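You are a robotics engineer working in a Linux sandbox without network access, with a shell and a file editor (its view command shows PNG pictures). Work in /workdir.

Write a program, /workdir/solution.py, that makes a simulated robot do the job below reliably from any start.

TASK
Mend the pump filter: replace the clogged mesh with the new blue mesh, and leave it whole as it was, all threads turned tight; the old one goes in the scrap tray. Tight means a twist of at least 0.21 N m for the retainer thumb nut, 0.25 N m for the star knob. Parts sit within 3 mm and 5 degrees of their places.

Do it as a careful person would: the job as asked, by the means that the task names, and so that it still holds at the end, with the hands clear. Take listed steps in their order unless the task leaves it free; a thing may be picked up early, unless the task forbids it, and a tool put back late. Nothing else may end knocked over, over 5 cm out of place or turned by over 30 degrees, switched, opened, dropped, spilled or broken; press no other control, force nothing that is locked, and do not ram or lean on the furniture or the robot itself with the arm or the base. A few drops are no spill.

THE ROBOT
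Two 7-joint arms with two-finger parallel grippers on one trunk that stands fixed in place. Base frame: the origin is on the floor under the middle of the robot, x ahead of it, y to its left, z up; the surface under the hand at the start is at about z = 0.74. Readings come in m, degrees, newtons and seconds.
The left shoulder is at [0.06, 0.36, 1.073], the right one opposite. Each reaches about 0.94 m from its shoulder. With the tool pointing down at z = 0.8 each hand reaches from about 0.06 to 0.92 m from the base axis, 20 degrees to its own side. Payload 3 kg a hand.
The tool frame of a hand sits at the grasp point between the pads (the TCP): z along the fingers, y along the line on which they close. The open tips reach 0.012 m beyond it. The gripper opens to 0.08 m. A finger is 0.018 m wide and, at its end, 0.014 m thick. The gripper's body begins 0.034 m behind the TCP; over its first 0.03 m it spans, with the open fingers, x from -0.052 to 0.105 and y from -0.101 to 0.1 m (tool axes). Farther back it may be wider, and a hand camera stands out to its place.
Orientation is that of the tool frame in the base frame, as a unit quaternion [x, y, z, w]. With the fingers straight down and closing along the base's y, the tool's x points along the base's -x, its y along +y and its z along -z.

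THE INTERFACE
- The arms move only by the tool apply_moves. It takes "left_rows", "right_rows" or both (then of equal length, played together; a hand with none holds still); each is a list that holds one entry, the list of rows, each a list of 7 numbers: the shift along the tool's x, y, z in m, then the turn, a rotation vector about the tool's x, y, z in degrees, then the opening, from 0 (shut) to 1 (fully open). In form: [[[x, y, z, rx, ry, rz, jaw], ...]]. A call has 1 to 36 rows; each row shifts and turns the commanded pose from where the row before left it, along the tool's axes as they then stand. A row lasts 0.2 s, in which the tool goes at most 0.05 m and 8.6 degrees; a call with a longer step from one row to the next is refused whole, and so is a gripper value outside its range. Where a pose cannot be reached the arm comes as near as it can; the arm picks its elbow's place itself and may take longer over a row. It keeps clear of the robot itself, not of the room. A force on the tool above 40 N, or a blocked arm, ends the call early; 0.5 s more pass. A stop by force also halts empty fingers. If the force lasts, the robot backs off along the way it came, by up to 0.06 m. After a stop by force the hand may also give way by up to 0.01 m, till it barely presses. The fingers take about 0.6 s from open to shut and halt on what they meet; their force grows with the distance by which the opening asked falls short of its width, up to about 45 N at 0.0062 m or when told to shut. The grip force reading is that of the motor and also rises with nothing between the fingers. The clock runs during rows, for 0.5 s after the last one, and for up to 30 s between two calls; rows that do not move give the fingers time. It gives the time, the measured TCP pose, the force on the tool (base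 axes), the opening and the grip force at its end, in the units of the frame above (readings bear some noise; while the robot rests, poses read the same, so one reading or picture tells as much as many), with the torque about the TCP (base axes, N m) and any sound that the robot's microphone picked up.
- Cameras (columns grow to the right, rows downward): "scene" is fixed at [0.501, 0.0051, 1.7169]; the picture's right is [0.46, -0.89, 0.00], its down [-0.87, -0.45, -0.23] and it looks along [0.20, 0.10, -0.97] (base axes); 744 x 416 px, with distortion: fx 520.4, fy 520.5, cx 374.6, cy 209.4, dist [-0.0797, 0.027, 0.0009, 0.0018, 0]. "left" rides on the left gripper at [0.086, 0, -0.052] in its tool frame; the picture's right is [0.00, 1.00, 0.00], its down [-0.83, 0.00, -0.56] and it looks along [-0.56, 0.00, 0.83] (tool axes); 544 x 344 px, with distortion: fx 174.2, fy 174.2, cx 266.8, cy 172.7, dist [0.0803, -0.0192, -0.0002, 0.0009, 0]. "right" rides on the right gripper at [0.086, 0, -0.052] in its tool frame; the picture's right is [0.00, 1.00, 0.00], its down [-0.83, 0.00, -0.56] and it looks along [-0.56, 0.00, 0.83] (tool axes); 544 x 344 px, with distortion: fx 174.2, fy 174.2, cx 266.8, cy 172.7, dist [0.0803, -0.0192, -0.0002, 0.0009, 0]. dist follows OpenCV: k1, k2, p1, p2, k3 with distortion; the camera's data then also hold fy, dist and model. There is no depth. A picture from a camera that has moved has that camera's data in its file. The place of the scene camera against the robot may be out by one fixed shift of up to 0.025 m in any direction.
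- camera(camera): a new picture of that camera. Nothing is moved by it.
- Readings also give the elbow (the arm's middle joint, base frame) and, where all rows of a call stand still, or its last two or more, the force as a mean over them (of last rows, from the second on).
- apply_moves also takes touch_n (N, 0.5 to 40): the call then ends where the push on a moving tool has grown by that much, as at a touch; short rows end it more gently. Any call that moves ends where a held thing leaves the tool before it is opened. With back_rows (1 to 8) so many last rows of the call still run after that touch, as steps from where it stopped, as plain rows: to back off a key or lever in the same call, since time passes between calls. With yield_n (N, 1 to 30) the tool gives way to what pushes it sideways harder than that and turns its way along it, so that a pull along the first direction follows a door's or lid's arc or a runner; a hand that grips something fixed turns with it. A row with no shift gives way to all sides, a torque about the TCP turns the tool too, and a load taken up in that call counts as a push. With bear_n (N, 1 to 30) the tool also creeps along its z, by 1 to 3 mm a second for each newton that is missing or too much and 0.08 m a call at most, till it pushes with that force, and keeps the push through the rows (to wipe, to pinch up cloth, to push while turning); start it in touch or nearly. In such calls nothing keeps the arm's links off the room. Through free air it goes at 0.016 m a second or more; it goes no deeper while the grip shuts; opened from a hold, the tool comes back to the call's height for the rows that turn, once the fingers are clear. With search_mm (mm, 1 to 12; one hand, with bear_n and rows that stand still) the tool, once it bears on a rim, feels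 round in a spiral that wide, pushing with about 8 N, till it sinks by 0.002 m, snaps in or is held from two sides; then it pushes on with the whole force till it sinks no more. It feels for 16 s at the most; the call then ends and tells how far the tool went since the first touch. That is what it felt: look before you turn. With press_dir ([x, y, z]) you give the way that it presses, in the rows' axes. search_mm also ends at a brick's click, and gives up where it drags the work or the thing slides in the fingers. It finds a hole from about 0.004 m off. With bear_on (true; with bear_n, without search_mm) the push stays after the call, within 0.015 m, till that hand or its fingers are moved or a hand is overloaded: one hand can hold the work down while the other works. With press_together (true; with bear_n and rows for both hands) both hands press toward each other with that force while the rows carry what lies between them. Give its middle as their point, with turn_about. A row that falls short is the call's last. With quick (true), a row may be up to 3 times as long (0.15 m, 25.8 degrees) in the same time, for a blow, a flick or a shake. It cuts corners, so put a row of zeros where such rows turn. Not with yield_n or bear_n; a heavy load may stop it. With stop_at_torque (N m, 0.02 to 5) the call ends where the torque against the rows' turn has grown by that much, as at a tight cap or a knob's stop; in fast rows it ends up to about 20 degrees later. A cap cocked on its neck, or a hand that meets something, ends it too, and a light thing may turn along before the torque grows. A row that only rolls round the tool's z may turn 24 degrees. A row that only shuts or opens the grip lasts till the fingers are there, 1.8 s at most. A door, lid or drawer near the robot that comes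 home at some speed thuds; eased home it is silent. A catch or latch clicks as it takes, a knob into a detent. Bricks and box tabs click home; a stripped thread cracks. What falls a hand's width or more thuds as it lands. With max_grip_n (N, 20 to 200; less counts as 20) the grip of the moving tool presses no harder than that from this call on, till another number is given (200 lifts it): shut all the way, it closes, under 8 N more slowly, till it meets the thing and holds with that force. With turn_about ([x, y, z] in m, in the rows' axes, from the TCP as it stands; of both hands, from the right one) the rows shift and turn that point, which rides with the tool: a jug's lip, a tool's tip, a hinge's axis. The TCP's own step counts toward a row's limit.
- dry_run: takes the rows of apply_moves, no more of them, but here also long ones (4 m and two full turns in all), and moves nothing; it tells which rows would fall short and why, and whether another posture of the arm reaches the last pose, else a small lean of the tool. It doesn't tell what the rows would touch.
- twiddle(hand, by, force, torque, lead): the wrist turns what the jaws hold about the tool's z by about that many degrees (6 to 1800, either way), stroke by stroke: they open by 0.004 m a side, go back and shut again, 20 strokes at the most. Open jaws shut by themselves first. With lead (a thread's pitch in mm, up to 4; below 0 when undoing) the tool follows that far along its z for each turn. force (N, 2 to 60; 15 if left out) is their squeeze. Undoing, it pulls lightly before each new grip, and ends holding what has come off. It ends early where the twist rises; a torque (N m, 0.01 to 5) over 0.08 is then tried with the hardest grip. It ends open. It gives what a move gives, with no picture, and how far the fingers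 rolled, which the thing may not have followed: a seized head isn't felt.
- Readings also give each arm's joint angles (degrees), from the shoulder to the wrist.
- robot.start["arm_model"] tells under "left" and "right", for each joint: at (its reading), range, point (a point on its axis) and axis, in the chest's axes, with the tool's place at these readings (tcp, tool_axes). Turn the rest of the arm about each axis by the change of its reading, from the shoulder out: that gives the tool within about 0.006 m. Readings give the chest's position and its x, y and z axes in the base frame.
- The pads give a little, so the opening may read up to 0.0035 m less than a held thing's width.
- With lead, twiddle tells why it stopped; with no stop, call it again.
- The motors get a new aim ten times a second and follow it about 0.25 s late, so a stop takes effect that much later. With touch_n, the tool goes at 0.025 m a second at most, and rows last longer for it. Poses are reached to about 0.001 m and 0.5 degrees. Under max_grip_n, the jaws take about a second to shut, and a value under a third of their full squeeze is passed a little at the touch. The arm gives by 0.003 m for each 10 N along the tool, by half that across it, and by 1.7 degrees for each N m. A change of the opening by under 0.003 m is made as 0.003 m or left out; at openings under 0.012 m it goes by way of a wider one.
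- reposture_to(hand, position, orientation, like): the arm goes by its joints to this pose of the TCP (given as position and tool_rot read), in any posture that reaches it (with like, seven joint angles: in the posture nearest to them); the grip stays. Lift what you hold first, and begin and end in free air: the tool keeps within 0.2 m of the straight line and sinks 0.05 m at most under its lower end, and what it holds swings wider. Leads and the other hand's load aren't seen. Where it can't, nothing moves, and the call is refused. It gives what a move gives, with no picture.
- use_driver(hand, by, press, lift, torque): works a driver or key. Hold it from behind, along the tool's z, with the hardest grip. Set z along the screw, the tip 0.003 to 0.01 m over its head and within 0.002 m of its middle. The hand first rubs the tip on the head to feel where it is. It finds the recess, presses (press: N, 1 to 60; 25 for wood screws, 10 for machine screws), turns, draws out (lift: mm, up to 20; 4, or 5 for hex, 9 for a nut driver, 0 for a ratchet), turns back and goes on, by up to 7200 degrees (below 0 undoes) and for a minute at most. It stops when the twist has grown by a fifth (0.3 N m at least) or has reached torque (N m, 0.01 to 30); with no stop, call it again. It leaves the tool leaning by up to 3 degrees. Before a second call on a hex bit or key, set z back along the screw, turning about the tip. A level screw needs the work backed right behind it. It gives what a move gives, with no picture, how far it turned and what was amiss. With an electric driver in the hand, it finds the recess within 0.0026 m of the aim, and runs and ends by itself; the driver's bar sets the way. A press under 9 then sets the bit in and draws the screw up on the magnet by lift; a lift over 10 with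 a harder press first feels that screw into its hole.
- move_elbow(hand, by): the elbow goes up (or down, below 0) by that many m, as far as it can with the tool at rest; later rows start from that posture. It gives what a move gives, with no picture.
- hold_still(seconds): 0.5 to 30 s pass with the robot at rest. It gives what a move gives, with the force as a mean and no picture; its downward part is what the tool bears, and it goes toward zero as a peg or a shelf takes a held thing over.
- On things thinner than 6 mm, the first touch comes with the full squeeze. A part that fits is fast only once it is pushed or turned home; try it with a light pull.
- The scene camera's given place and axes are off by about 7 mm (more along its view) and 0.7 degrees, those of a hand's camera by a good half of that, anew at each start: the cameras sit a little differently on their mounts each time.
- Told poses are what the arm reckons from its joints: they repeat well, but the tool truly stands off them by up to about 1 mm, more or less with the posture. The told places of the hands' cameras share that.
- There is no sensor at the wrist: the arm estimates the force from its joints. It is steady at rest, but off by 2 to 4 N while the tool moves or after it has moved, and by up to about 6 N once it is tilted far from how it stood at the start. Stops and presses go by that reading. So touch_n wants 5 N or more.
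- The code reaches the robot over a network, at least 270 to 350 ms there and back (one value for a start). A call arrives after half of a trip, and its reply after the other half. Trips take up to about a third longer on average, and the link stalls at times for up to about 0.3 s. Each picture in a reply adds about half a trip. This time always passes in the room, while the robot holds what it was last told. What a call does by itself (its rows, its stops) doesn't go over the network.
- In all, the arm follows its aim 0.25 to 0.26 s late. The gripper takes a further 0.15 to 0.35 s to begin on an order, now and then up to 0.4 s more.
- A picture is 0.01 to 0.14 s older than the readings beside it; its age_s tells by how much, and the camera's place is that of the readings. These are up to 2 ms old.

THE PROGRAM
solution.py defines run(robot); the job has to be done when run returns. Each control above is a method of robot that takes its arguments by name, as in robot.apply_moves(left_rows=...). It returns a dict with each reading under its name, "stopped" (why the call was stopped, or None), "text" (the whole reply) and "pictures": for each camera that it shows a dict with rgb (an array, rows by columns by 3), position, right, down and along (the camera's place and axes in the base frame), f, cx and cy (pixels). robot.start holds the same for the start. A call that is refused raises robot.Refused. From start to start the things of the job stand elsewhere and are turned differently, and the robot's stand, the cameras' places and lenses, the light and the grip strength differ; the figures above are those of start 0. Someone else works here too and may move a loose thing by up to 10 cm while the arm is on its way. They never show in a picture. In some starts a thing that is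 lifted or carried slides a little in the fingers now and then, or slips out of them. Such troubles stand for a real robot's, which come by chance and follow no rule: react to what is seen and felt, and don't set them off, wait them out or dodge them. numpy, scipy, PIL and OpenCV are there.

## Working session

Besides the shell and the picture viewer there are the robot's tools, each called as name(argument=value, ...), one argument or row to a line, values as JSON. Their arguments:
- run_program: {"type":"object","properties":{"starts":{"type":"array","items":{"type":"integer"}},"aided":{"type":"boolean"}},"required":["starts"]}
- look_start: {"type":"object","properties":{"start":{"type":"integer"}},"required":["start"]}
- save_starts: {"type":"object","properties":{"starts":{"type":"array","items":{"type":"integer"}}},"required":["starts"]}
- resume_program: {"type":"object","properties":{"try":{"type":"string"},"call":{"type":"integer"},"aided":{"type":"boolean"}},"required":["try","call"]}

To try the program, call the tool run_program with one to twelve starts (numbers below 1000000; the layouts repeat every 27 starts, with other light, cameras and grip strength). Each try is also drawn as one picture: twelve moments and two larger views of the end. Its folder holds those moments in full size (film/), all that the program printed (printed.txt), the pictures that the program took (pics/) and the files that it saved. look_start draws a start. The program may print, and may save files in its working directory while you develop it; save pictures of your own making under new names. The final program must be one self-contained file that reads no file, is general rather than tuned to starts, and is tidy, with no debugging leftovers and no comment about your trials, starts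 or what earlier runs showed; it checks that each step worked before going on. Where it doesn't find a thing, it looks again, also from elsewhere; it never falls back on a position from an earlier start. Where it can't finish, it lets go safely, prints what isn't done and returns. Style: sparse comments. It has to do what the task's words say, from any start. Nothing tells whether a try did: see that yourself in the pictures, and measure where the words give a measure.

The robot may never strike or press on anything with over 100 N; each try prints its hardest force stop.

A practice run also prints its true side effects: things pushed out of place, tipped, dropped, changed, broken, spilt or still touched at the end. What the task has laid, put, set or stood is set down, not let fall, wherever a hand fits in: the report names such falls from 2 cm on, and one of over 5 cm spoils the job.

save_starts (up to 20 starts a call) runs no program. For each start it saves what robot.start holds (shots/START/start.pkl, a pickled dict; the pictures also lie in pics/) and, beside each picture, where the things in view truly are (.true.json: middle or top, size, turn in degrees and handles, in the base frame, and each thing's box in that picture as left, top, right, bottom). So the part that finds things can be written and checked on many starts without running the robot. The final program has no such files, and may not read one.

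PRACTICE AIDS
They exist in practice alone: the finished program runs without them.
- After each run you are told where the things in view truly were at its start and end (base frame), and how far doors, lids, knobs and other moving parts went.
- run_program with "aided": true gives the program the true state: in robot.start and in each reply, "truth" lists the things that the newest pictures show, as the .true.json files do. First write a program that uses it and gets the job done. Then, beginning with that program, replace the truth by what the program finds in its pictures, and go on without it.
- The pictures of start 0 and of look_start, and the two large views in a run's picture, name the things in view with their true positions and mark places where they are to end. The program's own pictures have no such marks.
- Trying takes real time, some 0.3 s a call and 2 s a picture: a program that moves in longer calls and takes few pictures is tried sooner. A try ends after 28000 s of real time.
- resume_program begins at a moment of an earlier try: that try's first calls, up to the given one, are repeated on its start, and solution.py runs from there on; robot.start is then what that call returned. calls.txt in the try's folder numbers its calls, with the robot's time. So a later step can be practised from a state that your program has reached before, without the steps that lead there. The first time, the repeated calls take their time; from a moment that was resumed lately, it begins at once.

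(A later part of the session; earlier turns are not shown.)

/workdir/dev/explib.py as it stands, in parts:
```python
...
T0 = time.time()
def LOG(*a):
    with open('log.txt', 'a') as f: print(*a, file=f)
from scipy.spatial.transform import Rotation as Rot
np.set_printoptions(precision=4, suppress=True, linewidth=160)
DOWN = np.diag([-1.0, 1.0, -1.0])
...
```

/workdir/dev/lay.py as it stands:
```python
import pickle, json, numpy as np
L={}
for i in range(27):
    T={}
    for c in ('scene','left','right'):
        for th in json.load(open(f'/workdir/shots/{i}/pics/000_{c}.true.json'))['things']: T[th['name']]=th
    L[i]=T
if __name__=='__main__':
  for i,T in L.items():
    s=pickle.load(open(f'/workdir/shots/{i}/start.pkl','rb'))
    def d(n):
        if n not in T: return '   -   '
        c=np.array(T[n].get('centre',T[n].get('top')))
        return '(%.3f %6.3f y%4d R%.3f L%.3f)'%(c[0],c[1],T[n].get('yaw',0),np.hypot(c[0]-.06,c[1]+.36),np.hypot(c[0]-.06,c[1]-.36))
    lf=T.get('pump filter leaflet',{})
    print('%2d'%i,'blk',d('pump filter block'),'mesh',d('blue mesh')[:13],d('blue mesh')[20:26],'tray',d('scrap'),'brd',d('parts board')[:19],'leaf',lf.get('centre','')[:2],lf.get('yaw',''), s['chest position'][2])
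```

View /workdir/tmp/m1.png

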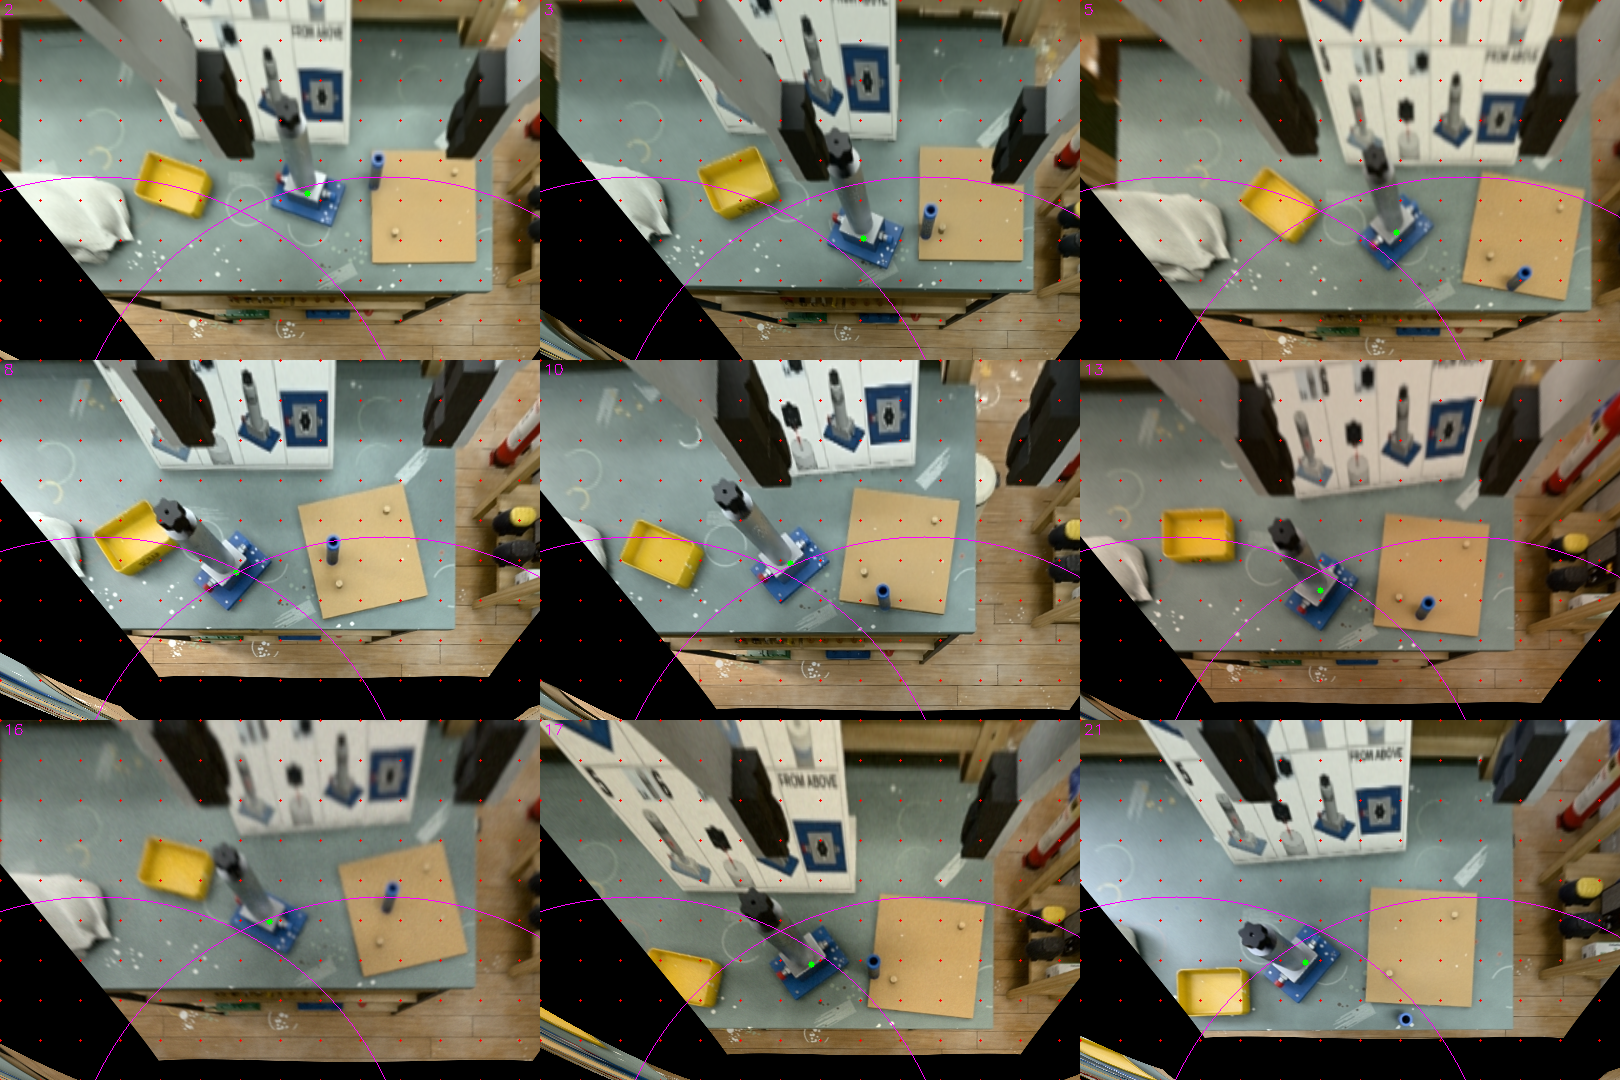

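```bash
mkdir -p /workdir/src; cd /workdir; cat > src/a_base.py <<'E'
"""Mend the pump filter: strip its stud, swap the mesh, build it up again and tighten the threads.

Lengths are in metres and angles in degrees. A pose is a 4 x 4 matrix in the base frame. A part's
frame lies at its middle, with z along its axis towards its top.
"""
from dataclasses import dataclass

import cv2
import numpy as np
from scipy.spatial.transform import Rotation

TABLE = 0.74
BOARD_TOP = TABLE + 0.008
PLATE_TOP = TABLE + 0.008
BODY_TOP = TABLE + 0.041
STUD_TOP = TABLE + 0.154
TRAY_FLOOR = TABLE + 0.004
TRAY_RIM = TABLE + 0.025
PLATE, BODY, BOARD, TRAY = (0.08, 0.055), (0.041, 0.033), (0.13, 0.14), (0.075, 0.055)  # half sizes
UP = np.array([0.0, 0.0, 1.0])


@dataclass(frozen=True)
class Part:
    name: str
    radius: float
    length: float
    bore: float       # radius of the hole in its top
    foot: float       # height of its underside in the built filter
    colour: str
    two_ended: bool   # whether it is the same either way up
    pitch: float = 0.0

    @property
    def seat(self):
        return self.foot + self.length / 2


KNOB = Part("star knob", 0.0205, 0.019, 0.003, TABLE + 0.140, "black", False, 0.001)
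BOWL = Part("bowl", 0.026, 0.099, 0.0035, BODY_TOP, "pale", False)
NUT = Part("thumb nut", 0.0137, 0.014, 0.004, TABLE + 0.115, "brass", True, 0.00125)
RETAINER = Part("retainer", 0.016, 0.010, 0.0043, TABLE + 0.105, "pale", True)
OLD_MESH = Part("clogged mesh", 0.014, 0.058, 0.009, TABLE + 0.047, "rust", True)
NEW_MESH = Part("blue mesh", 0.014, 0.058, 0.009, TABLE + 0.047, "blue", True)
MESHES = (OLD_MESH, NEW_MESH)


def turn(*vector):
    return Rotation.from_rotvec(vector, degrees=True).as_matrix()


def turn_vector(matrix):
    return Rotation.from_matrix(matrix).as_rotvec(degrees=True)


def pose(position=(0, 0, 0), rotation=np.eye(3)):
    matrix = np.eye(4)
    matrix[:3, :3], matrix[:3, 3] = rotation, position
    return matrix


def flat(x, y, z=0.0, yaw=0.0):
    return pose((x, y, z), turn(0, 0, yaw))


def shifted(frame, x=0.0, y=0.0, z=0.0):
    return pose((x, y, z)) @ frame


def apply(frames, points):
    return points @ np.swapaxes(frames[..., :3, :3], -1, -2) + frames[..., None, :3, 3]


def grid(*axes):
    return np.stack(np.meshgrid(*axes, indexing="ij"), -1).reshape(-1, len(axes))


def span(half, step):
    count = int(round(half / step))
    return np.arange(-count, count + 1) * step


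def circle(radius, z, count=24):
    angle = np.arange(count) * 2 * np.pi / count
    return np.stack([radius * np.cos(angle), radius * np.sin(angle), np.full(count, z)], -1)


def drum(radius, low, high):
    return np.vstack([circle(radius, low), circle(radius, high)])


def box(half, low, high):
    return grid((-half[0], half[0]), (-half[1], half[1]), (low, high))


def angle_between(a, b):
    return np.degrees(np.arctan2(np.linalg.norm(np.cross(a, b)), a @ b))


def bearing(vector):
    return np.degrees(np.arctan2(vector[1], vector[0]))


def distance(a, b):
    """Distance between two poses, seen from above."""
    return np.linalg.norm(a[:2, 3] - b[:2, 3])
E
cat > src/b_vision.py <<'E'


# ---------------------------------------------------------------- pictures

BLUE, DARK = np.array([-1.0, 0.0, 1.0]), -np.ones(3) / 2


def ramp(value, middle, width):
    return np.clip((value - middle) / width, -1, 1)


class View:
    """A hand camera's picture, with colour and edge maps and the camera's corrected pose."""

    def __init__(self, picture, hand, opening, mount):
        self.hand = hand
        self.told = pose(picture["position"], np.array([picture[k] for k in ("right", "down", "along")]).T)
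        self.focal = np.array([picture["f"], picture.get("fy", picture["f"])])
        self.centre = np.array([picture["cx"], picture["cy"]])
        self.lens = np.asarray(picture.get("dist", np.zeros(5)))
        self.mount(mount)

        self.log = np.log(cv2.GaussianBlur(picture["rgb"].astype(np.float32), (0, 0), 0.8) + 25)
        red, green, blue = cv2.split(self.log)
        light = self.log.mean(2)
        greenish = (red < green) & (abs(blue - red) < 0.2) & (light > 4.4)
        light = light - np.median(light[greenish] if greenish.sum() > 2000 else light)
        plain = ramp(abs(blue - red), 0.22, -0.1)
        self.colour = {
            "blue": ramp(blue - red, 0.27, 0.12),
            "tan": np.minimum(ramp(red - blue, 0.24, 0.1), ramp(red - green, 0.04, 0.05)),
            "brass": np.minimum(ramp(red - blue, 0.68, 0.2), ramp(red - green, 0.36, -0.08)),
            "rust": ramp(red - green, 0.25, 0.12),
            "black": ramp(light, -0.42, -0.25),
            "pale": np.minimum(ramp(light, 0.1, 0.15), plain),
            "grey": np.minimum(ramp(light, 0.1, -0.2), plain),
        }
        dx, dy = (cv2.Sobel(self.log, -1, *order, scale=1 / 8) for order in ((1, 0), (0, 1)))
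        xx, xy, yy = (dx * dx).sum(2), (dx * dy).sum(2), (dy * dy).sum(2)
        self.direction = ((xx - yy) + 2j * xy) / (xx + yy + 0.04 ** 2)

        self.clear = np.zeros(light.shape, np.uint8)
        self.clear[3:-3, 3:-3] = 1
        self.hide(apply(hand, grid((0.018, -0.02), span(0.1, 0.02), (-0.034, -0.05))))
        for side in (-1, 1):
            for inner, outer, front, back in ((0.0, 0.014, 0.012, -0.011), (0.009, 0.03, -0.004, -0.034)):
                across = side * (opening / 2 + np.array([inner, outer]))
                self.hide(apply(hand, grid((-0.009, 0.009), across, (front, back))), margin=2)

    def mount(self, error):
        self.frame = self.told @ pose(error[:3], turn(*error[3:6]))

    def project(self, points):
        local = (points - self.frame[:3, 3]) @ self.frame[:3, :3]
        depth = np.maximum(local[..., 2], 1e-4)
        x, y = local[..., 0] / depth, local[..., 1] / depth
        k1, k2, p1, p2, k3 = self.lens
        r2 = np.minimum(x * x + y * y, 3.6)
        gain = 1 + r2 * (k1 + r2 * (k2 + r2 * k3)) + 2 * (p1 * y + p2 * x)
        return np.stack([x * gain + p2 * r2, y * gain + p1 * r2], -1).clip(-20, 20) * self.focal + self.centre

    def hide(self, points, margin=3, mask=None):
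        """Mask the outline of a convex solid."""
        mask = self.clear if mask is None else mask
        hull = cv2.convexHull(self.project(points).round().astype(np.int32))
        cv2.fillConvexPoly(mask, hull, 0)
        cv2.polylines(mask, [hull], True, 0, 2 * margin - 1)
        return mask

    def read(self, image, pixels):
        index = pixels.round().astype(int)
        return image[index[..., 1].clip(0, len(image) - 1), index[..., 0].clip(0, image.shape[1] - 1)]

    def trace(self, points, tangents):
        """Pixels and unit normals of contour points."""
        pixels = self.project(points)
        along = self.project(points + 1e-4 * tangents) - pixels
        return pixels, along[..., ::-1] * (1, -1) / (np.linalg.norm(along, axis=-1, keepdims=True) + 1e-12)

    def snap(self, pixels, normals, reach, channel):
        """Offset along each normal to the strongest edge near by, and the edge's strength."""
        steps = span(reach + 1, 0.5)
        line = (pixels[:, None] + steps[:, None] * normals[:, None]).astype(np.float32)
        profile = cv2.remap(self.log, line[..., 0], line[..., 1], cv2.INTER_CUBIC)
        slope = profile[:, 2:] - profile[:, :-2]
        strength = np.linalg.norm(slope, axis=2) if channel is None else abs(slope @ channel)
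        steps = steps[1:-1]
        peak = (strength[:, 1:-1] >= strength[:, :-2]) & (strength[:, 1:-1] > strength[:, 2:])
        worth = peak * strength[:, 1:-1] * np.exp(-0.5 * (steps[1:-1] / reach) ** 2)
        rows, best = np.arange(len(pixels)), worth.argmax(1) + 1
        before, at, after = (strength[rows, best + k] for k in (-1, 0, 1))
        fine = 0.25 * (after - before) / np.maximum(2 * at - before - after, 1e-6)
        return steps[best] + fine.clip(-0.5, 0.5), at * peak[rows, best - 1]


def fit_edges(views, contours, start, spread, reaches, channel=None):
    """Fit parameters so that contours(parameters, view) lie on edges in the pictures.

    contours gives pixels, normals and a weight for each point; spread is the uncertainty of start.
    Returns the parameters and the share of the visible contour that lies on an edge.
    """
    start, spread = np.asarray(start, float), np.asarray(spread, float)
    state, share = np.zeros(len(start)), 0.0

    def measure(trial):
        found = [contours(start + trial * spread, view) for view in views]
        return [np.concatenate(column) for column in zip(*found)], found

    for reach in reaches:
        (pixels, normals, weights), found = measure(state)
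        snapped = [view.snap(f[0], f[1], reach, channel) for view, f in zip(views, found)]
        offsets, strengths = (np.concatenate(column) for column in zip(*snapped))
        trust = weights * strengths ** 2 / (strengths ** 2 + 0.03 ** 2)
        slopes = np.array([((measure(state + 0.01 * unit)[0][0] - pixels) * normals).sum(1) / 0.01
                           for unit in np.eye(len(start))]).T
        step = np.zeros(len(start))
        for _ in range(4):
            weighted = slopes.T * (trust / (1 + ((offsets - slopes @ step) / (0.3 * reach)) ** 2))
            step = np.linalg.solve(weighted @ slopes + np.eye(len(start)), weighted @ offsets - state)
        state = state + step
        on_edge = (abs(offsets - slopes @ step) < 0.8) & (strengths > 0.02)
        share = (weights * on_edge).sum() / max(weights.sum(), 20)
    return start + state * spread, share


def find_pattern(views, colour, height, fields, yaws, area=((0.4, 1.25), (-0.85, 0.7))):
    """Best place and score of a flat pattern of fields (half x, half y, shift in x, weight)."""
    cell = 0.004
    xs, ys = np.arange(*area[0], cell), np.arange(*area[1], cell)
    points, total, seen = grid(xs, ys, (height,)), 0.0, 0.0
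    for view in views:
        pixels = view.project(points)
        clear = view.read(view.clear, pixels).astype(np.float32)
        total, seen = total + clear * view.read(view.colour[colour], pixels), seen + clear
    image = (total / np.maximum(seen, 1)).reshape(len(xs), len(ys))
    side = span(max(np.hypot(f[0] + abs(f[2]), f[1]) for f in fields), cell)
    best = (-np.inf, None)
    for yaw in yaws:
        local = grid(side, side) @ turn(0, 0, yaw)[:2, :2]
        kernel, taken = np.zeros(len(local)), np.zeros(len(local), bool)
        for half_x, half_y, shift, weight in fields:
            inside = (abs(local - (shift, 0)) < (half_x, half_y)).all(1) & ~taken
            kernel[inside], taken = weight / inside.sum(), taken | inside
        score = cv2.filter2D(image, -1, kernel.reshape(len(side), -1), borderType=cv2.BORDER_CONSTANT)
        i, j = np.unravel_index(score.argmax(), score.shape)
        if score[i, j] > best[0]:
            best = (score[i, j], flat(xs[i], ys[j], 0, yaw))
    return best[1], best[0]


def find_rectangle(views, colour, height, half, hollow=(0.004, 0.004), **area):
    fields = [(*hollow, 0, 0), (*half, 0, 0.5), (half[0] + 0.016, half[1] + 0.016, 0, -0.5)]
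    return find_pattern(views, colour, height, fields, range(-90, 90, 3), **area)


def find_leaflet(views):
    """The leaflet's lower edge, with x pointing behind it."""
    fields = [(0.012, 0.2, 0.012, 0.5), (0.024, 0.23, 0, -0.5)]
    return find_pattern(views, "pale", TABLE, fields, range(-24, 25, 2))


# ---------------------------------------------------------------- the filter block

def block_contours(block, view, swell, masks):
    """The outline of the blue plate and the rim of the bright body on it."""
    eye = apply(np.linalg.inv(block), view.frame[None, :3, 3])[0]
    points, tangents, rims = [], [], []
    for rim, (half, high, low) in enumerate(((PLATE, PLATE_TOP, TABLE), (BODY, BODY_TOP, BODY_TOP))):
        for normal in np.array([(1, 0, 0), (0, 1, 0), (-1, 0, 0), (0, -1, 0)]):
            tangent = np.cross(UP, normal)
            out, along = abs(normal[:2]) @ half, abs(tangent[:2]) @ half
            steps = span(along - 0.006, 0.004)
            z = low if eye @ normal > out else high
            points.append(normal * (out + swell[rim]) + steps[:, None] * tangent + z * UP)
            tangents += [tangent] * len(steps)
            rims += [rim] * len(steps)
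    pixels, normals = view.trace(apply(block, np.vstack(points)), np.array(tangents) @ block[:3, :3].T)
    return pixels, normals, np.choose(rims, [view.read(mask, pixels) for mask in masks]).astype(float)


def block_masks(block, view, column):
    body = view.hide(apply(block, drum(column, BODY_TOP, STUD_TOP + 0.005)), mask=view.clear.copy())
    plate = view.hide(apply(block, box(BODY, PLATE_TOP, BODY_TOP)), mask=body.copy())
    view.hide(apply(block, box((0.076, 0.011), PLATE_TOP + 0.008, BODY_TOP - 0.006)), mask=plate)
    for side in (-1, 1):
        view.hide(apply(block, box((0.008, 0.011), BODY_TOP - 0.02, BODY_TOP) + (side * 0.049, 0, 0)), mask=body)
    return plate, body


def fit_block(views, block, column, spread=0.004, mount=None):
    """Refine the block's pose; given a mount error, refine that too. column: radius of what is on the stud."""
    size = 5 if mount is None else 11
    values = np.r_[block[:2, 3], bearing(block[:3, 0]), 0, 0, np.zeros(6) if mount is None else mount][:size]
    spreads = np.r_[spread, spread, spread * 700, 0.001, 0.001, [0.004] * 3, [0.5] * 3][:size]

    def contours(trial, view):
        if mount is not None:
            view.mount(trial[5:])
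        return block_contours(flat(*trial[:2], 0, trial[2]), view, trial[3:5], masks[view])

    for reaches in ((7, 5, 4), (3, 2, 1.5)):
        masks = {view: block_masks(block, view, column) for view in views}
        values, share = fit_edges(views, contours, values, spreads, reaches, BLUE)
        block = flat(*values[:2], 0, values[2])
        for view in views:
            contours(values, view)
    return block, share, values[5:]
E
cat > dev/vt.py <<'E'
import pickle, numpy as np, sys, time
for f in ('a_base','b_vision','c_parts'):
    try: exec(open(f'/workdir/src/{f}.py').read())
    except FileNotFoundError: pass
np.set_printoptions(precision=2, suppress=True, linewidth=200)
def load(r,n): return pickle.load(open(f'/workdir/runs/{r}/x_{n}.pkl','rb'))
def tru(c,name):
    t=c['truth']; t=t['things'] if isinstance(t,dict) else t
    t=[x for x in t if x['name']==name]; return t[0] if t else None
def mkview(c,mount=np.zeros(6),h='right'): 
    v=View(c,pose(c[h+'_p'],c[h+'_R']),c[h+'_w'],mount); v.rgb=c['rgb']; return v
def shot(i,h='right'):
    S=pickle.load(open(f'/workdir/shots/{i}/start.pkl','rb')); c=S['pictures'][h]
    v=View(c,pose(S[h+'_position'],Rotation.from_quat(S[h+'_tool_rot']).as_matrix()),.08,np.zeros(6)); v.rgb=c['rgb']; return v
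def draw(v,items,sc=3,crop=None):
    im=v.rgb[:,:,::-1].copy(); im[v.clear==0]=im[v.clear==0]*0.6+(0,0,60)
    im=cv2.resize(im,None,fx=sc,fy=sc,interpolation=cv2.INTER_CUBIC)
    for px,col in items:
        for p in px.reshape(-1,2): cv2.circle(im,tuple(np.round((p+.5)*sc-.5).astype(int).tolist()),1,col,-1)
    if crop is not None:
        x,y,w,h=[int(a*sc) for a in crop]; im=np.pad(im,((h,h),(w,w),(0,0)))[max(y,-h)+h:,max(x,-w)+w:][:h,:w]; im=np.pad(im,((0,h-im.shape[0]),(0,w-im.shape[1]),(0,0)))
    return im
def sheet(ims,cols,f='/workdir/tmp/m1.png'):
    ims=list(ims)
    while len(ims)%cols: ims.append(ims[0]*0)
    cv2.imwrite(f,np.vstack([np.hstack(ims[j:j+cols]) for j in range(0,len(ims),cols)]))
E
cat > dev/t1.py <<'E'
from vt import *
from lay import L
for i in range(27):
    v=shot(i); T=L[i]; t0=time.time(); s='%2d'%i
    for name,args in (('pump filter block',('blue',PLATE_TOP,PLATE,(.05,.036))),('scrap tray',('brass',.757,TRAY,(.05,.03))),('parts board',('tan',BOARD_TOP,BOARD,(.1,.11)))):
        f,sc=find_rectangle([v],*args)
        if name in T: s+=' | %s %s %4.0f sc %.2f'%(name[:6],(f[:2,3]-T[name]['centre'][:2])*1000//1,(bearing(f[:3,0])-T[name]['yaw']+90)%180-90,sc)
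        else: s+=' | %s %s sc %.2f'%(name[:6],f[:2,3],sc)
    f,sc=find_leaflet([v]); print(s,'| leaf',f[:2,3],round(bearing(f[:3,0])),'%.2f'%sc,'%.1fs'%(time.time()-t0))
E
cd dev; python3 t1.py
```

```text
 0 | pump f [ 4. -8.]    1 sc 0.52 | scrap  [  8. -21.]   -5 sc 0.58 | parts  [ 6. -3.]   -1 sc 0.80 | leaf [ 0.9  -0.01] -6 0.54 1.8s
 1 | pump f [-6.  2.]   -1 sc 0.56 | scrap  [-9. -1.]   -1 sc 0.53 | parts  [ 0.7 -0.4] sc 0.80 | leaf [ 0.94 -0.23] 10 0.72 1.5s
 2 | pump f [-12.  -2.]    2 sc 0.65 | scrap  [-7. -5.]    1 sc 0.69 | parts  [ 0.78 -0.45] sc 0.77 | leaf [ 0.93 -0.37] -6 0.41 1.7s
 3 | pump f [383. -10.]  -68 sc 0.76 | scrap  [0.81 0.08] sc 0.59 | parts  [-9. -4.]    0 sc 0.65 | leaf [ 0.95 -0.29] -10 0.53 1.5s
 4 | pump f [-1. -2.]    0 sc 0.62 | scrap  [ -4. -16.]   -1 sc 0.69 | parts  [-4.  4.]    0 sc 0.75 | leaf [ 0.92 -0.05] -6 0.51 1.4s
 5 | pump f [-8.  1.]    0 sc 0.58 | scrap  [0. 5.]    1 sc 0.73 | parts  [ 0.7 -0.5] sc 0.87 | leaf [ 0.89 -0.37] 0 0.64 1.5s
 6 | pump f [-4. -2.]    2 sc 0.59 | scrap  [-6. 31.]  -84 sc 0.55 | parts  [ 0.76 -0.46] sc 0.66 | leaf [ 1.01 -0.29] 4 0.55 1.5s
 7 | pump f [ 295. -210.]   56 sc 0.60 | scrap  [ 5. 15.]    1 sc 0.57 | parts  [-2.  3.]   -1 sc 0.89 | leaf [ 0.94 -0.19] 8 0.54 1.7s
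 8 | pump f [-1.  1.]   -1 sc 0.59 | scrap  [0.83 0.24] sc 0.57 | parts  [-2. -1.]   -1 sc 0.89 | leaf [ 1.03 -0.03] 2 0.52 1.6s
 9 | pump f [-4. -9.]    1 sc 0.60 | scrap  [-15. -21.]    1 sc 0.53 | parts  [-2. -1.]   -1 sc 0.87 | leaf [ 0.95 -0.19] -2 0.68 1.6s
10 | pump f [ 357. -243.]   49 sc 0.63 | scrap  [-3.  7.]   -1 sc 0.76 | parts  [-11.  -4.]   -1 sc 0.86 | leaf [ 1.02 -0.13] 6 0.57 1.7s
11 | pump f [0. 7.]    0 sc 0.56 | scrap  [0.8 0.2] sc 0.63 | parts  [ 0.82 -0.4 ] sc 0.75 | leaf [0.63 0.17] 0 0.42 1.6s
12 | pump f [ 373. -186.]  -86 sc 0.64 | scrap  [0.85 0.15] sc 0.36 | parts  [ 0.75 -0.43] sc 0.65 | leaf [ 1.02 -0.25] 10 0.49 1.6s
13 | pump f [-7. -5.]    0 sc 0.62 | scrap  [0.85 0.29] sc 0.59 | parts  [-10.  -1.]    0 sc 0.91 | leaf [ 0.98 -0.14] 8 0.65 1.6s
14 | pump f [-9. -7.]    0 sc 0.61 | scrap  [-6. -4.]   -3 sc 0.61 | parts  [-7.  5.]    0 sc 0.89 | leaf [0.53 0.15] 0 0.50 1.7s
15 | pump f [-6. -1.]    1 sc 0.62 | scrap  [ -8. -15.]   -3 sc 0.54 | parts  [-7.  4.]   -2 sc 0.89 | leaf [ 0.86 -0.31] -14 0.43 2.1s
16 | pump f [-1. -4.]    2 sc 0.55 | scrap  [0.91 0.14] sc 0.72 | parts  [ 0.82 -0.4 ] sc 0.84 | leaf [ 1.04 -0.23] 6 0.66 2.0s
17 | pump f [-2.  0.]    0 sc 0.65 | scrap  [  1. -13.]   -1 sc 0.59 | parts  [0. 1.]    0 sc 0.87 | leaf [ 0.53 -0.33] 0 0.74 1.8s
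18 | pump f [ 4. -3.]   -1 sc 0.59 | scrap  [-2. -8.]    3 sc 0.55 | parts  [ 7. -4.]    1 sc 0.75 | leaf [ 1.   -0.11] -6 0.49 1.5s
19 | pump f [-4.  0.]    2 sc 0.63 | scrap  [0.82 0.16] sc 0.54 | parts  [-2.  3.]   -1 sc 0.85 | leaf [ 0.94 -0.21] 2 0.66 1.9s
20 | pump f [-7. -4.]    1 sc 0.68 | scrap  [-5. -8.]    0 sc 0.76 | parts  [ 0.7  -0.35] sc 0.87 | leaf [0.86 0.05] -4 0.75 1.8s
21 | pump f [-5.  1.]   -2 sc 0.61 | scrap  [-3. -4.]    1 sc 0.46 | parts  [-5.  3.]    0 sc 0.94 | leaf [ 0.96 -0.02] 6 0.58 1.6s
22 | pump f [-6. -2.]    1 sc 0.60 | scrap  [-4. -7.]   -3 sc 0.66 | parts  [ 0.75 -0.47] sc 0.79 | leaf [ 0.9 -0.3] 0 0.50 1.6s
23 | pump f [-12.   7.]    0 sc 0.59 | scrap  [-9. 21.]   -4 sc 0.62 | parts  [-10.   5.]   -1 sc 0.84 | leaf [ 0.92 -0.21] 6 0.59 1.7s
24 | pump f [-12. -12.]   -1 sc 0.60 | scrap  [-13. -14.]   -5 sc 0.65 | parts  [ 0.78 -0.45] sc 0.83 | leaf [0.58 0.15] 0 0.50 1.7s
25 | pump f [ 364. -219.]   74 sc 0.74 | scrap  [ 9. -7.]   -5 sc 0.45 | parts  [-2. -2.]   -2 sc 0.72 | leaf [0.54 0.09] 0 0.52 1.6s
26 | pump f [-8. -2.]   -2 sc 0.65 | scrap  [ -6. -10.]   -6 sc 0.56 | parts  [-5. -1.]    1 sc 0.89 | leaf [ 0.91 -0.34] -2 0.57 1.7s
```

```bash
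cd /workdir; python3 - <<'E'
s=open('src/b_vision.py').read()
a=s.index('def find_pattern'); b=s.index('# ---------------------------------------------------------------- the filter block')
s=s[:a]+'''def find_pattern(views, height, fields, yaws, area):
    """Best place and score of a flat pattern of fields (colour, half sizes, shift in x, weight).

    Each field leaves out what the fields before it cover.
    """
    cell = 0.004
    xs, ys = np.arange(*area[0], cell), np.arange(*area[1], cell)
    pixels = [view.project(grid(xs, ys, (height,))) for view in views]
    clear = np.array([view.read(view.clear, p) for view, p in zip(views, pixels)], np.float32)
    clear /= np.maximum(clear.sum(0), 1)
    images = [(clear * [view.read(view.colour[field[0]], p) for view, p in zip(views, pixels)]).sum(0)
              for field in fields]
    side = span(max(np.hypot(half[0] + shift, half[1]) for _, half, shift, _ in fields), cell)
    best = (None, -np.inf)
    for yaw in yaws:
        local = grid(side, side) @ turn(0, 0, yaw)[:2, :2]
        score, taken = 0.0, np.zeros(len(local), bool)
        for image, (_, half, shift, weight) in zip(images, fields):
            inside = (abs(local - (shift, 0)) < half).all(1) & ~taken
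            taken |= inside
            if weight:
                kernel = (inside * weight / inside.sum()).reshape(len(side), -1)
                score += cv2.filter2D(image.reshape(len(xs), -1), -1, kernel, borderType=cv2.BORDER_CONSTANT)
        i, j = np.unravel_index(score.argmax(), score.shape)
        if score[i, j] > best[1]:
            best = (flat(xs[i], ys[j], 0, yaw), score[i, j])
    return best


def find_fixture(views, name):
    """Place of the block, board or tray: a rectangle of its colour with table all round, or None."""
    colour, height, half, hollow, border = {
        "block": ("blue", PLATE_TOP, PLATE, (0.05, 0.036), 0.016),
        "board": ("tan", BOARD_TOP, BOARD, (0.1, 0.11), 0.02),
        "tray": ("tan", (TABLE + TRAY_RIM) / 2, TRAY, (0.04, 0.02), 0.035),
    }[name]
    fields = [(colour, hollow, 0, 0), (colour, half, 0, 0.5), ("table", np.add(half, border), 0, 0.5)]
    place, score = find_pattern(views, height, fields, range(-90, 90, 3), ((0.35, 1.25), (-0.9, 0.9)))
    LOG("fixture", name, place[:2, 3], round(bearing(place[:3, 0])), "%.2f" % score)  #DBG
    return place if score > 0.3 else None


def find_leaflet(views, block):
    """The leaflet's lower edge, with x pointing behind it, or None."""
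    fields = [("pale", (0.012, 0.21), 0.012, 0.5), ("table", (0.024, 0.24), 0, 0.5)]
    area = ((block[0, 3] + 0.05, block[0, 3] + 0.45), (-0.9, 0.9))
    place, score = find_pattern(views, TABLE, fields, range(-24, 25, 2), area)
    LOG("leaflet", place[:2, 3], round(bearing(place[:3, 0])), "%.2f" % score)  #DBG
    return place if score > 0.3 else None


'''+s[b:]
s=s.replace('''            "grey": np.minimum(ramp(light, 0.1, -0.2), plain),
''','''            "grey": np.minimum(ramp(light, 0.1, -0.2), plain),
            "table": np.minimum.reduce([ramp(red - green, 0.01, -0.03), ramp(abs(light + 0.15), 0.45, -0.1), plain]),
''')
open('src/b_vision.py','w').write(s)
s=open('dev/vt.py').read()
s=s.replace("for f in ('a_base'","def LOG(*a):\n    if VERB: print(*a)\nVERB=True\nfor f in ('a_base'")
open('dev/vt.py','w').write(s)
E
cat > dev/t1.py <<'E'
import vt
from vt import *
from lay import L
log=[]
vt.LOG=lambda *a: log.append(a[-1])
for i in range(27):
    vs=[shot(i),shot(i,'left')]; T=L[i]; t0=time.time(); s='%2d'%i
    for name,n in (('pump filter block','block'),('scrap tray','tray'),('parts board','board')):
        f=find_fixture(vs,n)
        if n=='block': blk=f
        if f is None: s+=' | %s NONE %s'%(n,log[-1])
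        elif name in T: s+=' | %s %s %3.0f %s'%(n,np.round((f[:2,3]-T[name]['centre'][:2])*1000).astype(int),(bearing(f[:3,0])-T[name]['yaw']+90)%180-90,log[-1])
        else: s+=' | %s %s %s'%(n,f[:2,3],log[-1])
    f=find_leaflet(vs,blk); print(s,'| leaf',None if f is None else (f[:2,3].round(2).tolist(),round(bearing(f[:3,0]))),log[-1])
E
cd dev; python3 t1.py
```

```text
 0 | block [ 2 -6]   1 0.37 | tray [6 1]  -5 0.81 | board [ 8 -1]  -1 0.73 | leaf ([0.91, 0.01], -6) 0.75
 1 | block [-4  4]   2 0.50 | tray [-3  1]  -1 0.71 | board [ 0.7 -0.4] 0.69 | leaf ([0.87, 0.37], 0) 0.60
 2 | block [-10   0]   2 0.45 | tray [3 5]   1 0.72 | board [ 0.78 -0.45] 0.60 | leaf ([0.97, -0.05], -4) 0.61
 3 | block [-3 -4]   1 0.47 | tray [0.82 0.09] 0.74 | board [-7  6]   0 0.70 | leaf ([0.96, -0.08], 0) 0.76
 4 | block [1 0]   3 0.52 | tray [ 2 -2]  -1 0.72 | board [-2  2]   0 0.63 | leaf ([0.93, -0.02], -6) 0.70
 5 | block [-2  3]   0 0.56 | tray [2 3]  -2 0.78 | board [ 0.71 -0.5 ] 0.72 | leaf ([0.9, -0.38], 2) 0.69
 6 | block [-2  0]   2 0.46 | tray [4 1]   9 0.66 | board [ 0.76 -0.46] 0.45 | leaf ([1.03, -0.35], -8) 0.49
 7 | block [-3  4]  -1 0.48 | tray [3 5]  -2 0.73 | board [-4  5]  -1 0.80 | leaf ([0.96, -0.07], -2) 0.56
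 8 | block [1 7]  -1 0.53 | tray [0.84 0.24] 0.71 | board [0 1]  -1 0.66 | leaf ([1.04, -0.02], 2) 0.69
 9 | block [-6 -7]   1 0.46 | tray [-1 -3]   1 0.80 | board [0 1]  -1 0.79 | leaf ([0.96, -0.18], -2) 0.63
10 | block [-5 -1]   1 0.49 | tray [-1  5]   2 0.75 | board [-9 -2]  -1 0.65 | leaf ([1.04, -0.13], 4) 0.84
11 | block [-2  1]   0 0.50 | tray [0.8 0.2] 0.69 | board [ 0.83 -0.4 ] 0.64 | leaf ([1.0, 0.38], -24) 0.65
12 | block [-5  8]  -2 0.41 | tray [0.85 0.14] 0.65 | board [ 0.75 -0.44] 0.59 | leaf ([1.0, -0.13], 14) 0.73
13 | block [-5 -3]  -3 0.46 | tray [0.85 0.27] 0.62 | board [-8  1]   0 0.74 | leaf ([0.98, -0.15], 8) 0.61
14 | block [-3 -1]   0 0.47 | tray [-4 -2]  -3 0.74 | board [-5  7]   0 0.79 | leaf ([1.08, -0.04], 6) 0.63
15 | block [-8  1]   1 0.54 | tray [-2 -5]   0 0.74 | board [-5  6]  -2 0.75 | leaf ([0.92, -0.08], -12) 0.76
16 | block [-3 -2]  -1 0.49 | tray [0.92 0.15] 0.72 | board [ 0.82 -0.4 ] 0.72 | leaf ([1.03, -0.21], 4) 0.78
17 | block [-4 -2]   0 0.48 | tray [ 3 -3]  -4 0.83 | board [-2  3]   0 0.74 | leaf ([0.88, 0.02], 0) 0.76
18 | block [ 2 -1]  -1 0.44 | tray [ 4 -2]   0 0.67 | board [ 5 -2]   1 0.60 | leaf ([1.0, -0.1], -6) 0.72
19 | block [-2  6]  -1 0.50 | tray [0.83 0.17] 0.65 | board [0 1]  -1 0.71 | leaf ([0.95, -0.19], 2) 0.75
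20 | block [-1  2]   1 0.54 | tray [1 2]   0 0.81 | board [ 0.71 -0.35] 0.72 | leaf ([0.87, 0.06], -4) 0.76
21 | block [-7 -1]  -2 0.51 | tray [-1 -2]  -2 0.81 | board [-3  1]   0 0.76 | leaf ([0.98, -0.01], 4) 0.74
22 | block [-4  0]  -2 0.50 | tray [ 2 -1]   0 0.75 | board [ 0.75 -0.46] 0.78 | leaf ([0.89, 0.01], 4) 0.63
23 | block [-6  5]   0 0.45 | tray [-3  3]  -1 0.71 | board [-4  3]  -1 0.69 | leaf ([0.92, -0.18], 6) 0.44
24 | block [-10  -6]  -1 0.38 | tray [1 0]   1 0.71 | board [ 0.78 -0.46] 0.66 | leaf ([0.99, -0.09], 2) 0.67
25 | block [ 366 -221]  74 0.49 | tray [15 -5]  -5 0.67 | board [-4 -4]  -2 0.62 | leaf ([1.2, -0.28], 16) 0.49
26 | block [-6  4]  -2 0.53 | tray [-4  0]   0 0.78 | board [-7  1]   1 0.75 | leaf ([0.92, -0.33], -2) 0.73
```

```bash
cd /workdir/dev; cat > t2.py <<'E'
from vt import *
ims=[]
for i,h in ((25,'right'),(25,'left'),(1,'right'),(1,'left'),(24,'right'),(11,'right')):
    v=shot(i,h); ims.append(draw(v,[],1))
    c=np.zeros(v.rgb.shape,np.float32)
    for k,col in (('table',(60,160,60)),('blue',(255,0,0)),('tan',(0,140,255)),('pale',(255,255,255))):
        c+=np.clip(v.colour[k],0,1)[...,None]*np.array(col,np.float32)
    ims.append(c.clip(0,255).astype(np.uint8))
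sheet(ims,4); im=cv2.imread('/workdir/tmp/m1.png'); cv2.imwrite('/workdir/tmp/m1.png',cv2.resize(im,None,fx=.75,fy=.75,interpolation=cv2.INTER_AREA))
E
python3 t2.py
```

```text
(no output)
```

View /workdir/tmp/m1.png

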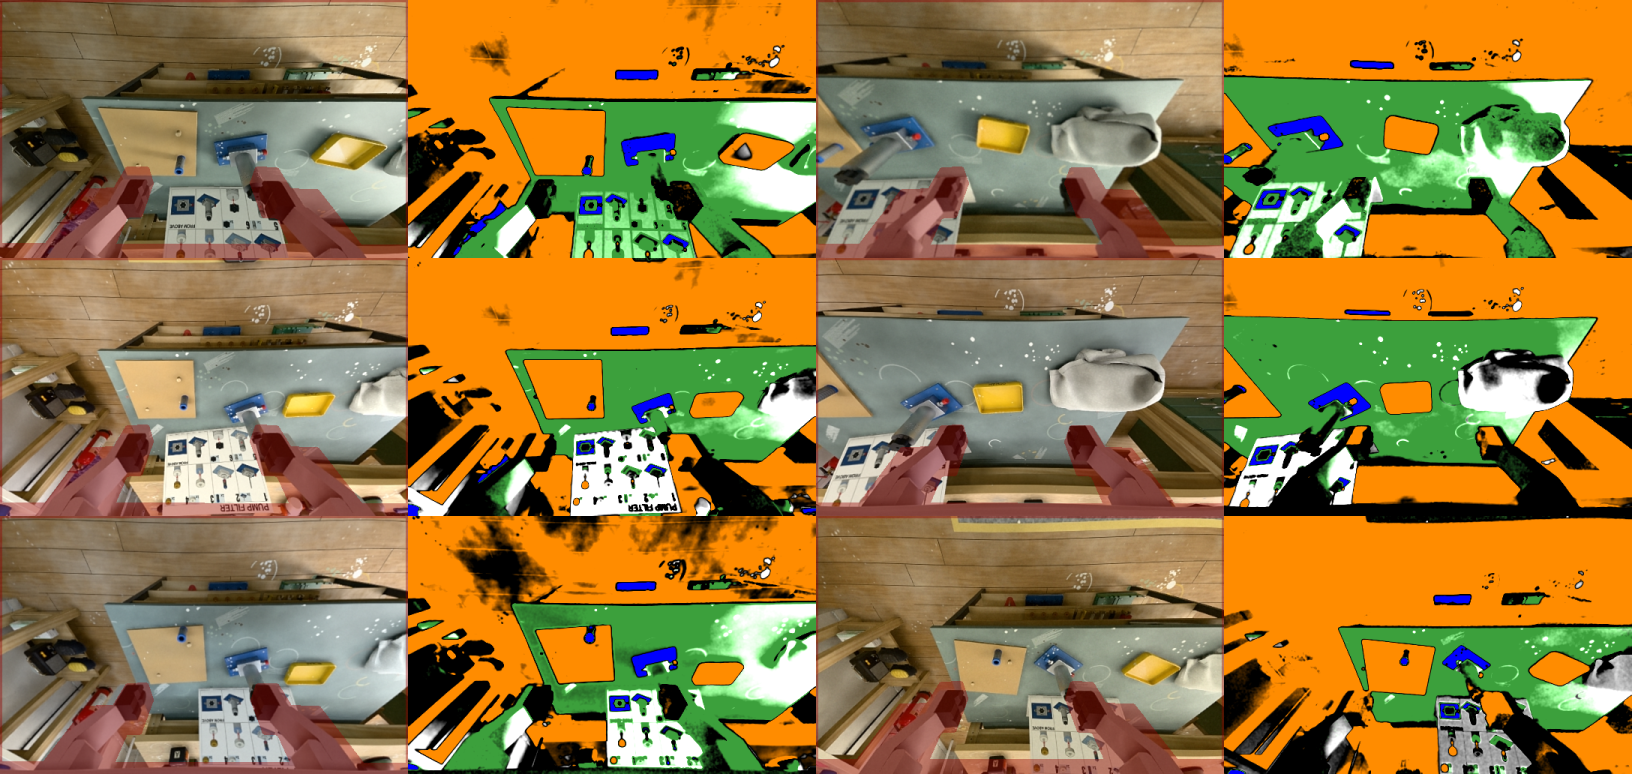

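```bash
cd /workdir/dev; python3 - <<'E'
s=open('../src/b_vision.py').read()
a=s.index('def find_leaflet'); b=s.index('# ---------------------------------------------------------------- the filter block')
s=s[:a]+s[b:]
s=s.replace('''    colour, height, half, hollow, border = {
        "block": ("blue", PLATE_TOP, PLATE, (0.05, 0.036), 0.016),
        "board": ("tan", BOARD_TOP, BOARD, (0.1, 0.11), 0.02),
        "tray": ("tan", (TABLE + TRAY_RIM) / 2, TRAY, (0.04, 0.02), 0.035),''','''    colour, height, half, hollow, border, farthest = {
        "block": ("blue", PLATE_TOP, PLATE, (0.05, 0.036), 0.016, 0.93),
        "board": ("tan", BOARD_TOP, BOARD, (0.1, 0.11), 0.02, 1.05),
        "tray": ("tan", (TABLE + TRAY_RIM) / 2, TRAY, (0.04, 0.02), 0.035, 1.05),''')
s=s.replace('''range(-90, 90, 3), ((0.35, 1.25), (-0.9, 0.9)))''','''range(-90, 90, 3), farthest)''')
s=s.replace('def find_pattern(views, height, fields, yaws, area):','def find_pattern(views, height, fields, yaws, farthest):')
s=s.replace('xs, ys = np.arange(*area[0], cell), np.arange(*area[1], cell)','xs, ys = np.arange(0.3, 1.25, cell), np.arange(-0.9, 0.9, cell)')
s=s.replace('np.unravel_index(score.argmax(), score.shape)','np.unravel_index(score[xs < farthest].argmax(), score.shape)')
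s=s.replace('return place if score > 0.3 else None','return place if score > 0.25 else None')
open('../src/b_vision.py','w').write(s)
E
cat > t3.py <<'E'
from vt import *
MO={}
for r in ('006_start0','006_start17','006_start26','006_start4'):
    cs=[load(r,'cal%d'%i) for i in range(5)]; vs=[mkview(c) for c in cs]; t=tru(cs[1],'pump filter block')
    b=find_fixture(vs,'block'); t0=time.time()
    b,sh,m=fit_block(vs,b,.026,mount=np.zeros(6)); b,sh,m=fit_block(vs,b,.026,mount=m); MO[r]=m
    print(r,'blk',(b[:2,3]-t['centre'][:2])*1000,(bearing(b[:3,0])-t['yaw']+90)%180-90,'share %.2f'%sh,'mount',m[:3]*1000,m[3:],'%.1fs'%(time.time()-t0))
    for n in 'cal0 cal1 cal2 cal3 cal4 knob_off bowl_on nut_on ret_on old_on old_lean1 bare0 bare1 blue_over ret_over nut_over'.split():
        c=load(r,n); v=mkview(c,m); b2,sh,_=fit_block([v],shifted(b,.002,-.002),.026); t=tru(c,'pump filter block')
        print('   %-10s'%n,(b2[:2,3]-b[:2,3])*1000,'%.2f %.2f'%(bearing(b2[:3,0])-bearing(b[:3,0]),sh),t['centre'][:2],t['yaw'])
pickle.dump(MO,open('../tmp/mounts.pkl','wb'))
ims=[]
for r,n,crop in (('006_start4','ret_parked2',(160,115,80,80)),('006_start4','nut_parked2',(250,175,80,80)),('006_start4','nut_on',(95,135,80,80)),('006_start4','blue1',(140,45,110,110))):
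    c=load(r,n); v=mkview(c,MO[r]); x,y,w,h=crop; im=v.rgb[y:y+h,x:x+w,::-1]; im=(255*(im/255.)**.6).astype(np.uint8); ims.append(cv2.resize(im,(400,400),interpolation=cv2.INTER_CUBIC)); print(tru(c,'star knob'))
sheet(ims,4)
E
python3 t3.py
```

```text
fixture block [ 0.72 -0.06] 69 0.30
006_start0 blk [-1.5  -0.81] 0.05606790888168689 share 0.96 mount [ 1.33  2.5  -2.65] [ 1.68 -0.1   0.25] 1.7s
   cal0       [0.02 0.02] 0.10 0.93 [0.72, -0.054] -112.0
   cal1       [-0.24 -0.42] 0.12 0.95 [0.72, -0.054] -112.0
   cal2       [0.07 0.05] -0.07 0.96 [0.72, -0.054] -112.0
   cal3       [-0.06 -0.05] -0.14 0.98 [0.72, -0.054] -112.0
   cal4       [-0.02 -0.05] -0.10 0.92 [0.72, -0.054] -112.0
   knob_off   [0.33 0.22] 0.03 1.00 [0.72, -0.054] -112.0
   bowl_on    [ 0.32 -0.38] 0.02 1.00 [0.72, -0.054] -112.0
   nut_on     [ 0.37 -0.26] 0.00 0.98 [0.72, -0.054] -112.0
   ret_on     [ 0.33 -0.15] -0.01 0.98 [0.72, -0.054] -112.0
   old_on     [ 0.57 -0.09] -0.06 1.00 [0.72, -0.054] -112.0
   old_lean1  [1.93 1.9 ] 0.08 0.99 [0.72, -0.054] -112.0
   bare0      [ 0.76 -0.2 ] 0.00 0.98 [0.72, -0.054] -112.0
   bare1      [ 2.19 -0.72] 0.27 0.85 [0.72, -0.054] -112.0
   blue_over  [-0.1  -0.23] 0.05 0.99 [0.72, -0.054] -112.0
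   ret_over   [ 0.99 -0.28] 0.08 0.96 [0.72, -0.054] -112.0
   nut_over   [ 0.87 -0.19] 0.12 0.98 [0.72, -0.054] -112.0
fixture block [ 0.69 -0.08] -54 0.38
006_start17 blk [-1.12  0.63] -0.3912935765585672 share 0.90 mount [0.09 2.   0.34] [ 0.71 -0.22 -0.23] 0.9s
   cal0       [-0.42  0.55] -0.33 0.93 [0.69, -0.078] -54.0
   cal1       [-0.23 -0.23] 0.10 0.98 [0.69, -0.078] -54.0
   cal2       [-0.07  0.13] -0.14 0.94 [0.69, -0.078] -54.0
   cal3       [ 0.04 -0.16] 0.05 0.99 [0.69, -0.078] -54.0
   cal4       [ 0.04 -0.38] 0.01 0.90 [0.69, -0.078] -54.0
   knob_off   [ 0.13 -0.15] -0.02 1.00 [0.69, -0.078] -54.0
   bowl_on    [-0.14 -0.03] 0.11 0.99 [0.69, -0.078] -54.0
   nut_on     [-0.16  0.04] 0.14 1.00 [0.69, -0.078] -54.0
   ret_on     [-0.18 -0.24] 0.02 1.00 [0.69, -0.078] -54.0
   old_on     [-0.39 -0.36] 0.03 1.00 [0.69, -0.078] -54.0
   old_lean1  [0.1  0.53] -0.05 1.00 [0.69, -0.078] -54.0
   bare0      [-0.21 -0.2 ] 0.10 0.99 [0.69, -0.078] -54.0
   bare1      [2.44 1.02] -0.03 0.86 [0.69, -0.078] -54.0
   blue_over  [-0.77 -0.33] 0.14 0.99 [0.69, -0.078] -54.0
   ret_over   [0.02 0.15] 0.19 0.98 [0.69, -0.078] -54.0
   nut_over   [ 0.27 -0.03] 0.03 0.98 [0.69, -0.078] -54.0
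fixture block [ 0.7  -0.14] -45 0.42
006_start26 blk [-1.4   0.46] -0.4502569082710295 share 0.93 mount [-1.04  4.25  6.08] [ 0.6  -0.04  0.17] 1.5s
   cal0       [-0.37 -0.  ] -0.29 0.96 [0.708, -0.144] -43.0
   cal1       [-0.21  0.  ] -0.04 0.90 [0.708, -0.144] -43.0
   cal2       [-0.04 -0.11] -0.13 0.99 [0.708, -0.144] -43.0
   cal3       [-0.04  0.15] 0.09 0.97 [0.708, -0.144] -43.0
   cal4       [-0.15 -0.53] 0.20 0.92 [0.708, -0.144] -43.0
   knob_off   [-0.2  -0.24] 0.04 0.94 [0.708, -0.144] -43.0
   bowl_on    [-0.07 -0.22] -0.03 0.94 [0.708, -0.144] -43.0
   nut_on     [-0.04 -0.13] 0.01 0.94 [0.708, -0.144] -43.0
   ret_on     [-0.51 -0.19] 0.14 0.92 [0.707, -0.144] -43.0
   old_on     [-0.19  0.04] 0.05 0.96 [0.707, -0.144] -43.0
   old_lean1  [0.14 0.8 ] 0.45 1.00 [0.707, -0.144] -43.0
   bare0      [-0.49  0.07] 0.13 0.94 [0.707, -0.144] -43.0
   bare1      [0.82 0.6 ] -0.05 0.88 [0.707, -0.144] -43.0
   blue_over  [-0.71 -0.07] 0.13 0.97 [0.708, -0.144] -43.0
   ret_over   [-0.01 -0.04] 0.02 0.95 [0.708, -0.144] -43.0
   nut_over   [-0.42  0.04] 0.02 0.94 [0.708, -0.144] -43.0
fixture block [ 0.74 -0.12] -63 0.48
006_start4 blk [-0.61  0.1 ] 0.21586802514744363 share 0.90 mount [-1.51  2.57 -1.2 ] [ 0.87  0.08 -0.18] 0.9s
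   cal0       [-0.27 -0.08] -0.20 0.95 [0.737, -0.12] -63.0
   cal1       [ 0.03 -0.76] 0.18 0.95 [0.737, -0.12] -63.0
   cal2       [-0.06 -0.04] 0.02 0.92 [0.737, -0.12] -63.0
   cal3       [0.13 0.11] 0.03 0.99 [0.737, -0.12] -63.0
   cal4       [-0.42  0.02] 0.09 0.92 [0.737, -0.12] -63.0
   knob_off   [-0.05  0.31] 0.10 0.97 [0.737, -0.12] -62.0
   bowl_on    [0.02 0.3 ] 0.05 0.96 [0.737, -0.12] -62.0
   nut_on     [-0.19  0.19] 0.04 0.97 [0.737, -0.12] -62.0
   ret_on     [-0.11  0.28] 0.20 0.98 [0.737, -0.12] -62.0
   old_on     [0.43 0.21] 0.20 0.97 [0.737, -0.12] -62.0
   old_lean1  [3.42 0.65] -0.06 1.00 [0.737, -0.12] -62.0
   bare0      [-0.12  0.31] 0.20 0.98 [0.737, -0.12] -62.0
   bare1      [1.14 0.73] 0.08 0.88 [0.737, -0.12] -62.0
   blue_over  [-0.35  0.27] 0.25 1.00 [0.737, -0.12] -62.0
   ret_over   [0.48 0.33] 0.26 0.97 [0.737, -0.12] -62.0
   nut_over   [-0.01  0.52] 0.20 0.97 [0.737, -0.12] -62.0
{'name': 'star knob', 'centre': [0.759, -0.533, 0.757], 'size': [0.042, 0.042, 0.019], 'yaw': -21.0, 'tilt': 180, 'foot_top_z': [0.748, 0.767]}
{'name': 'star knob', 'centre': [0.754, -0.52, 0.757], 'size': [0.042, 0.042, 0.019], 'yaw': -17.0, 'tilt': 180, 'foot_top_z': [0.748, 0.767]}
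{'name': 'star knob', 'centre': [0.754, -0.52, 0.757], 'size': [0.042, 0.042, 0.019], 'yaw': -17.0, 'tilt': 180, 'foot_top_z': [0.748, 0.767]}
{'name': 'star knob', 'centre': [0.759, -0.533, 0.757], 'size': [0.042, 0.042, 0.019], 'yaw': -21.0, 'tilt': 180, 'foot_top_z': [0.748, 0.767]}
```

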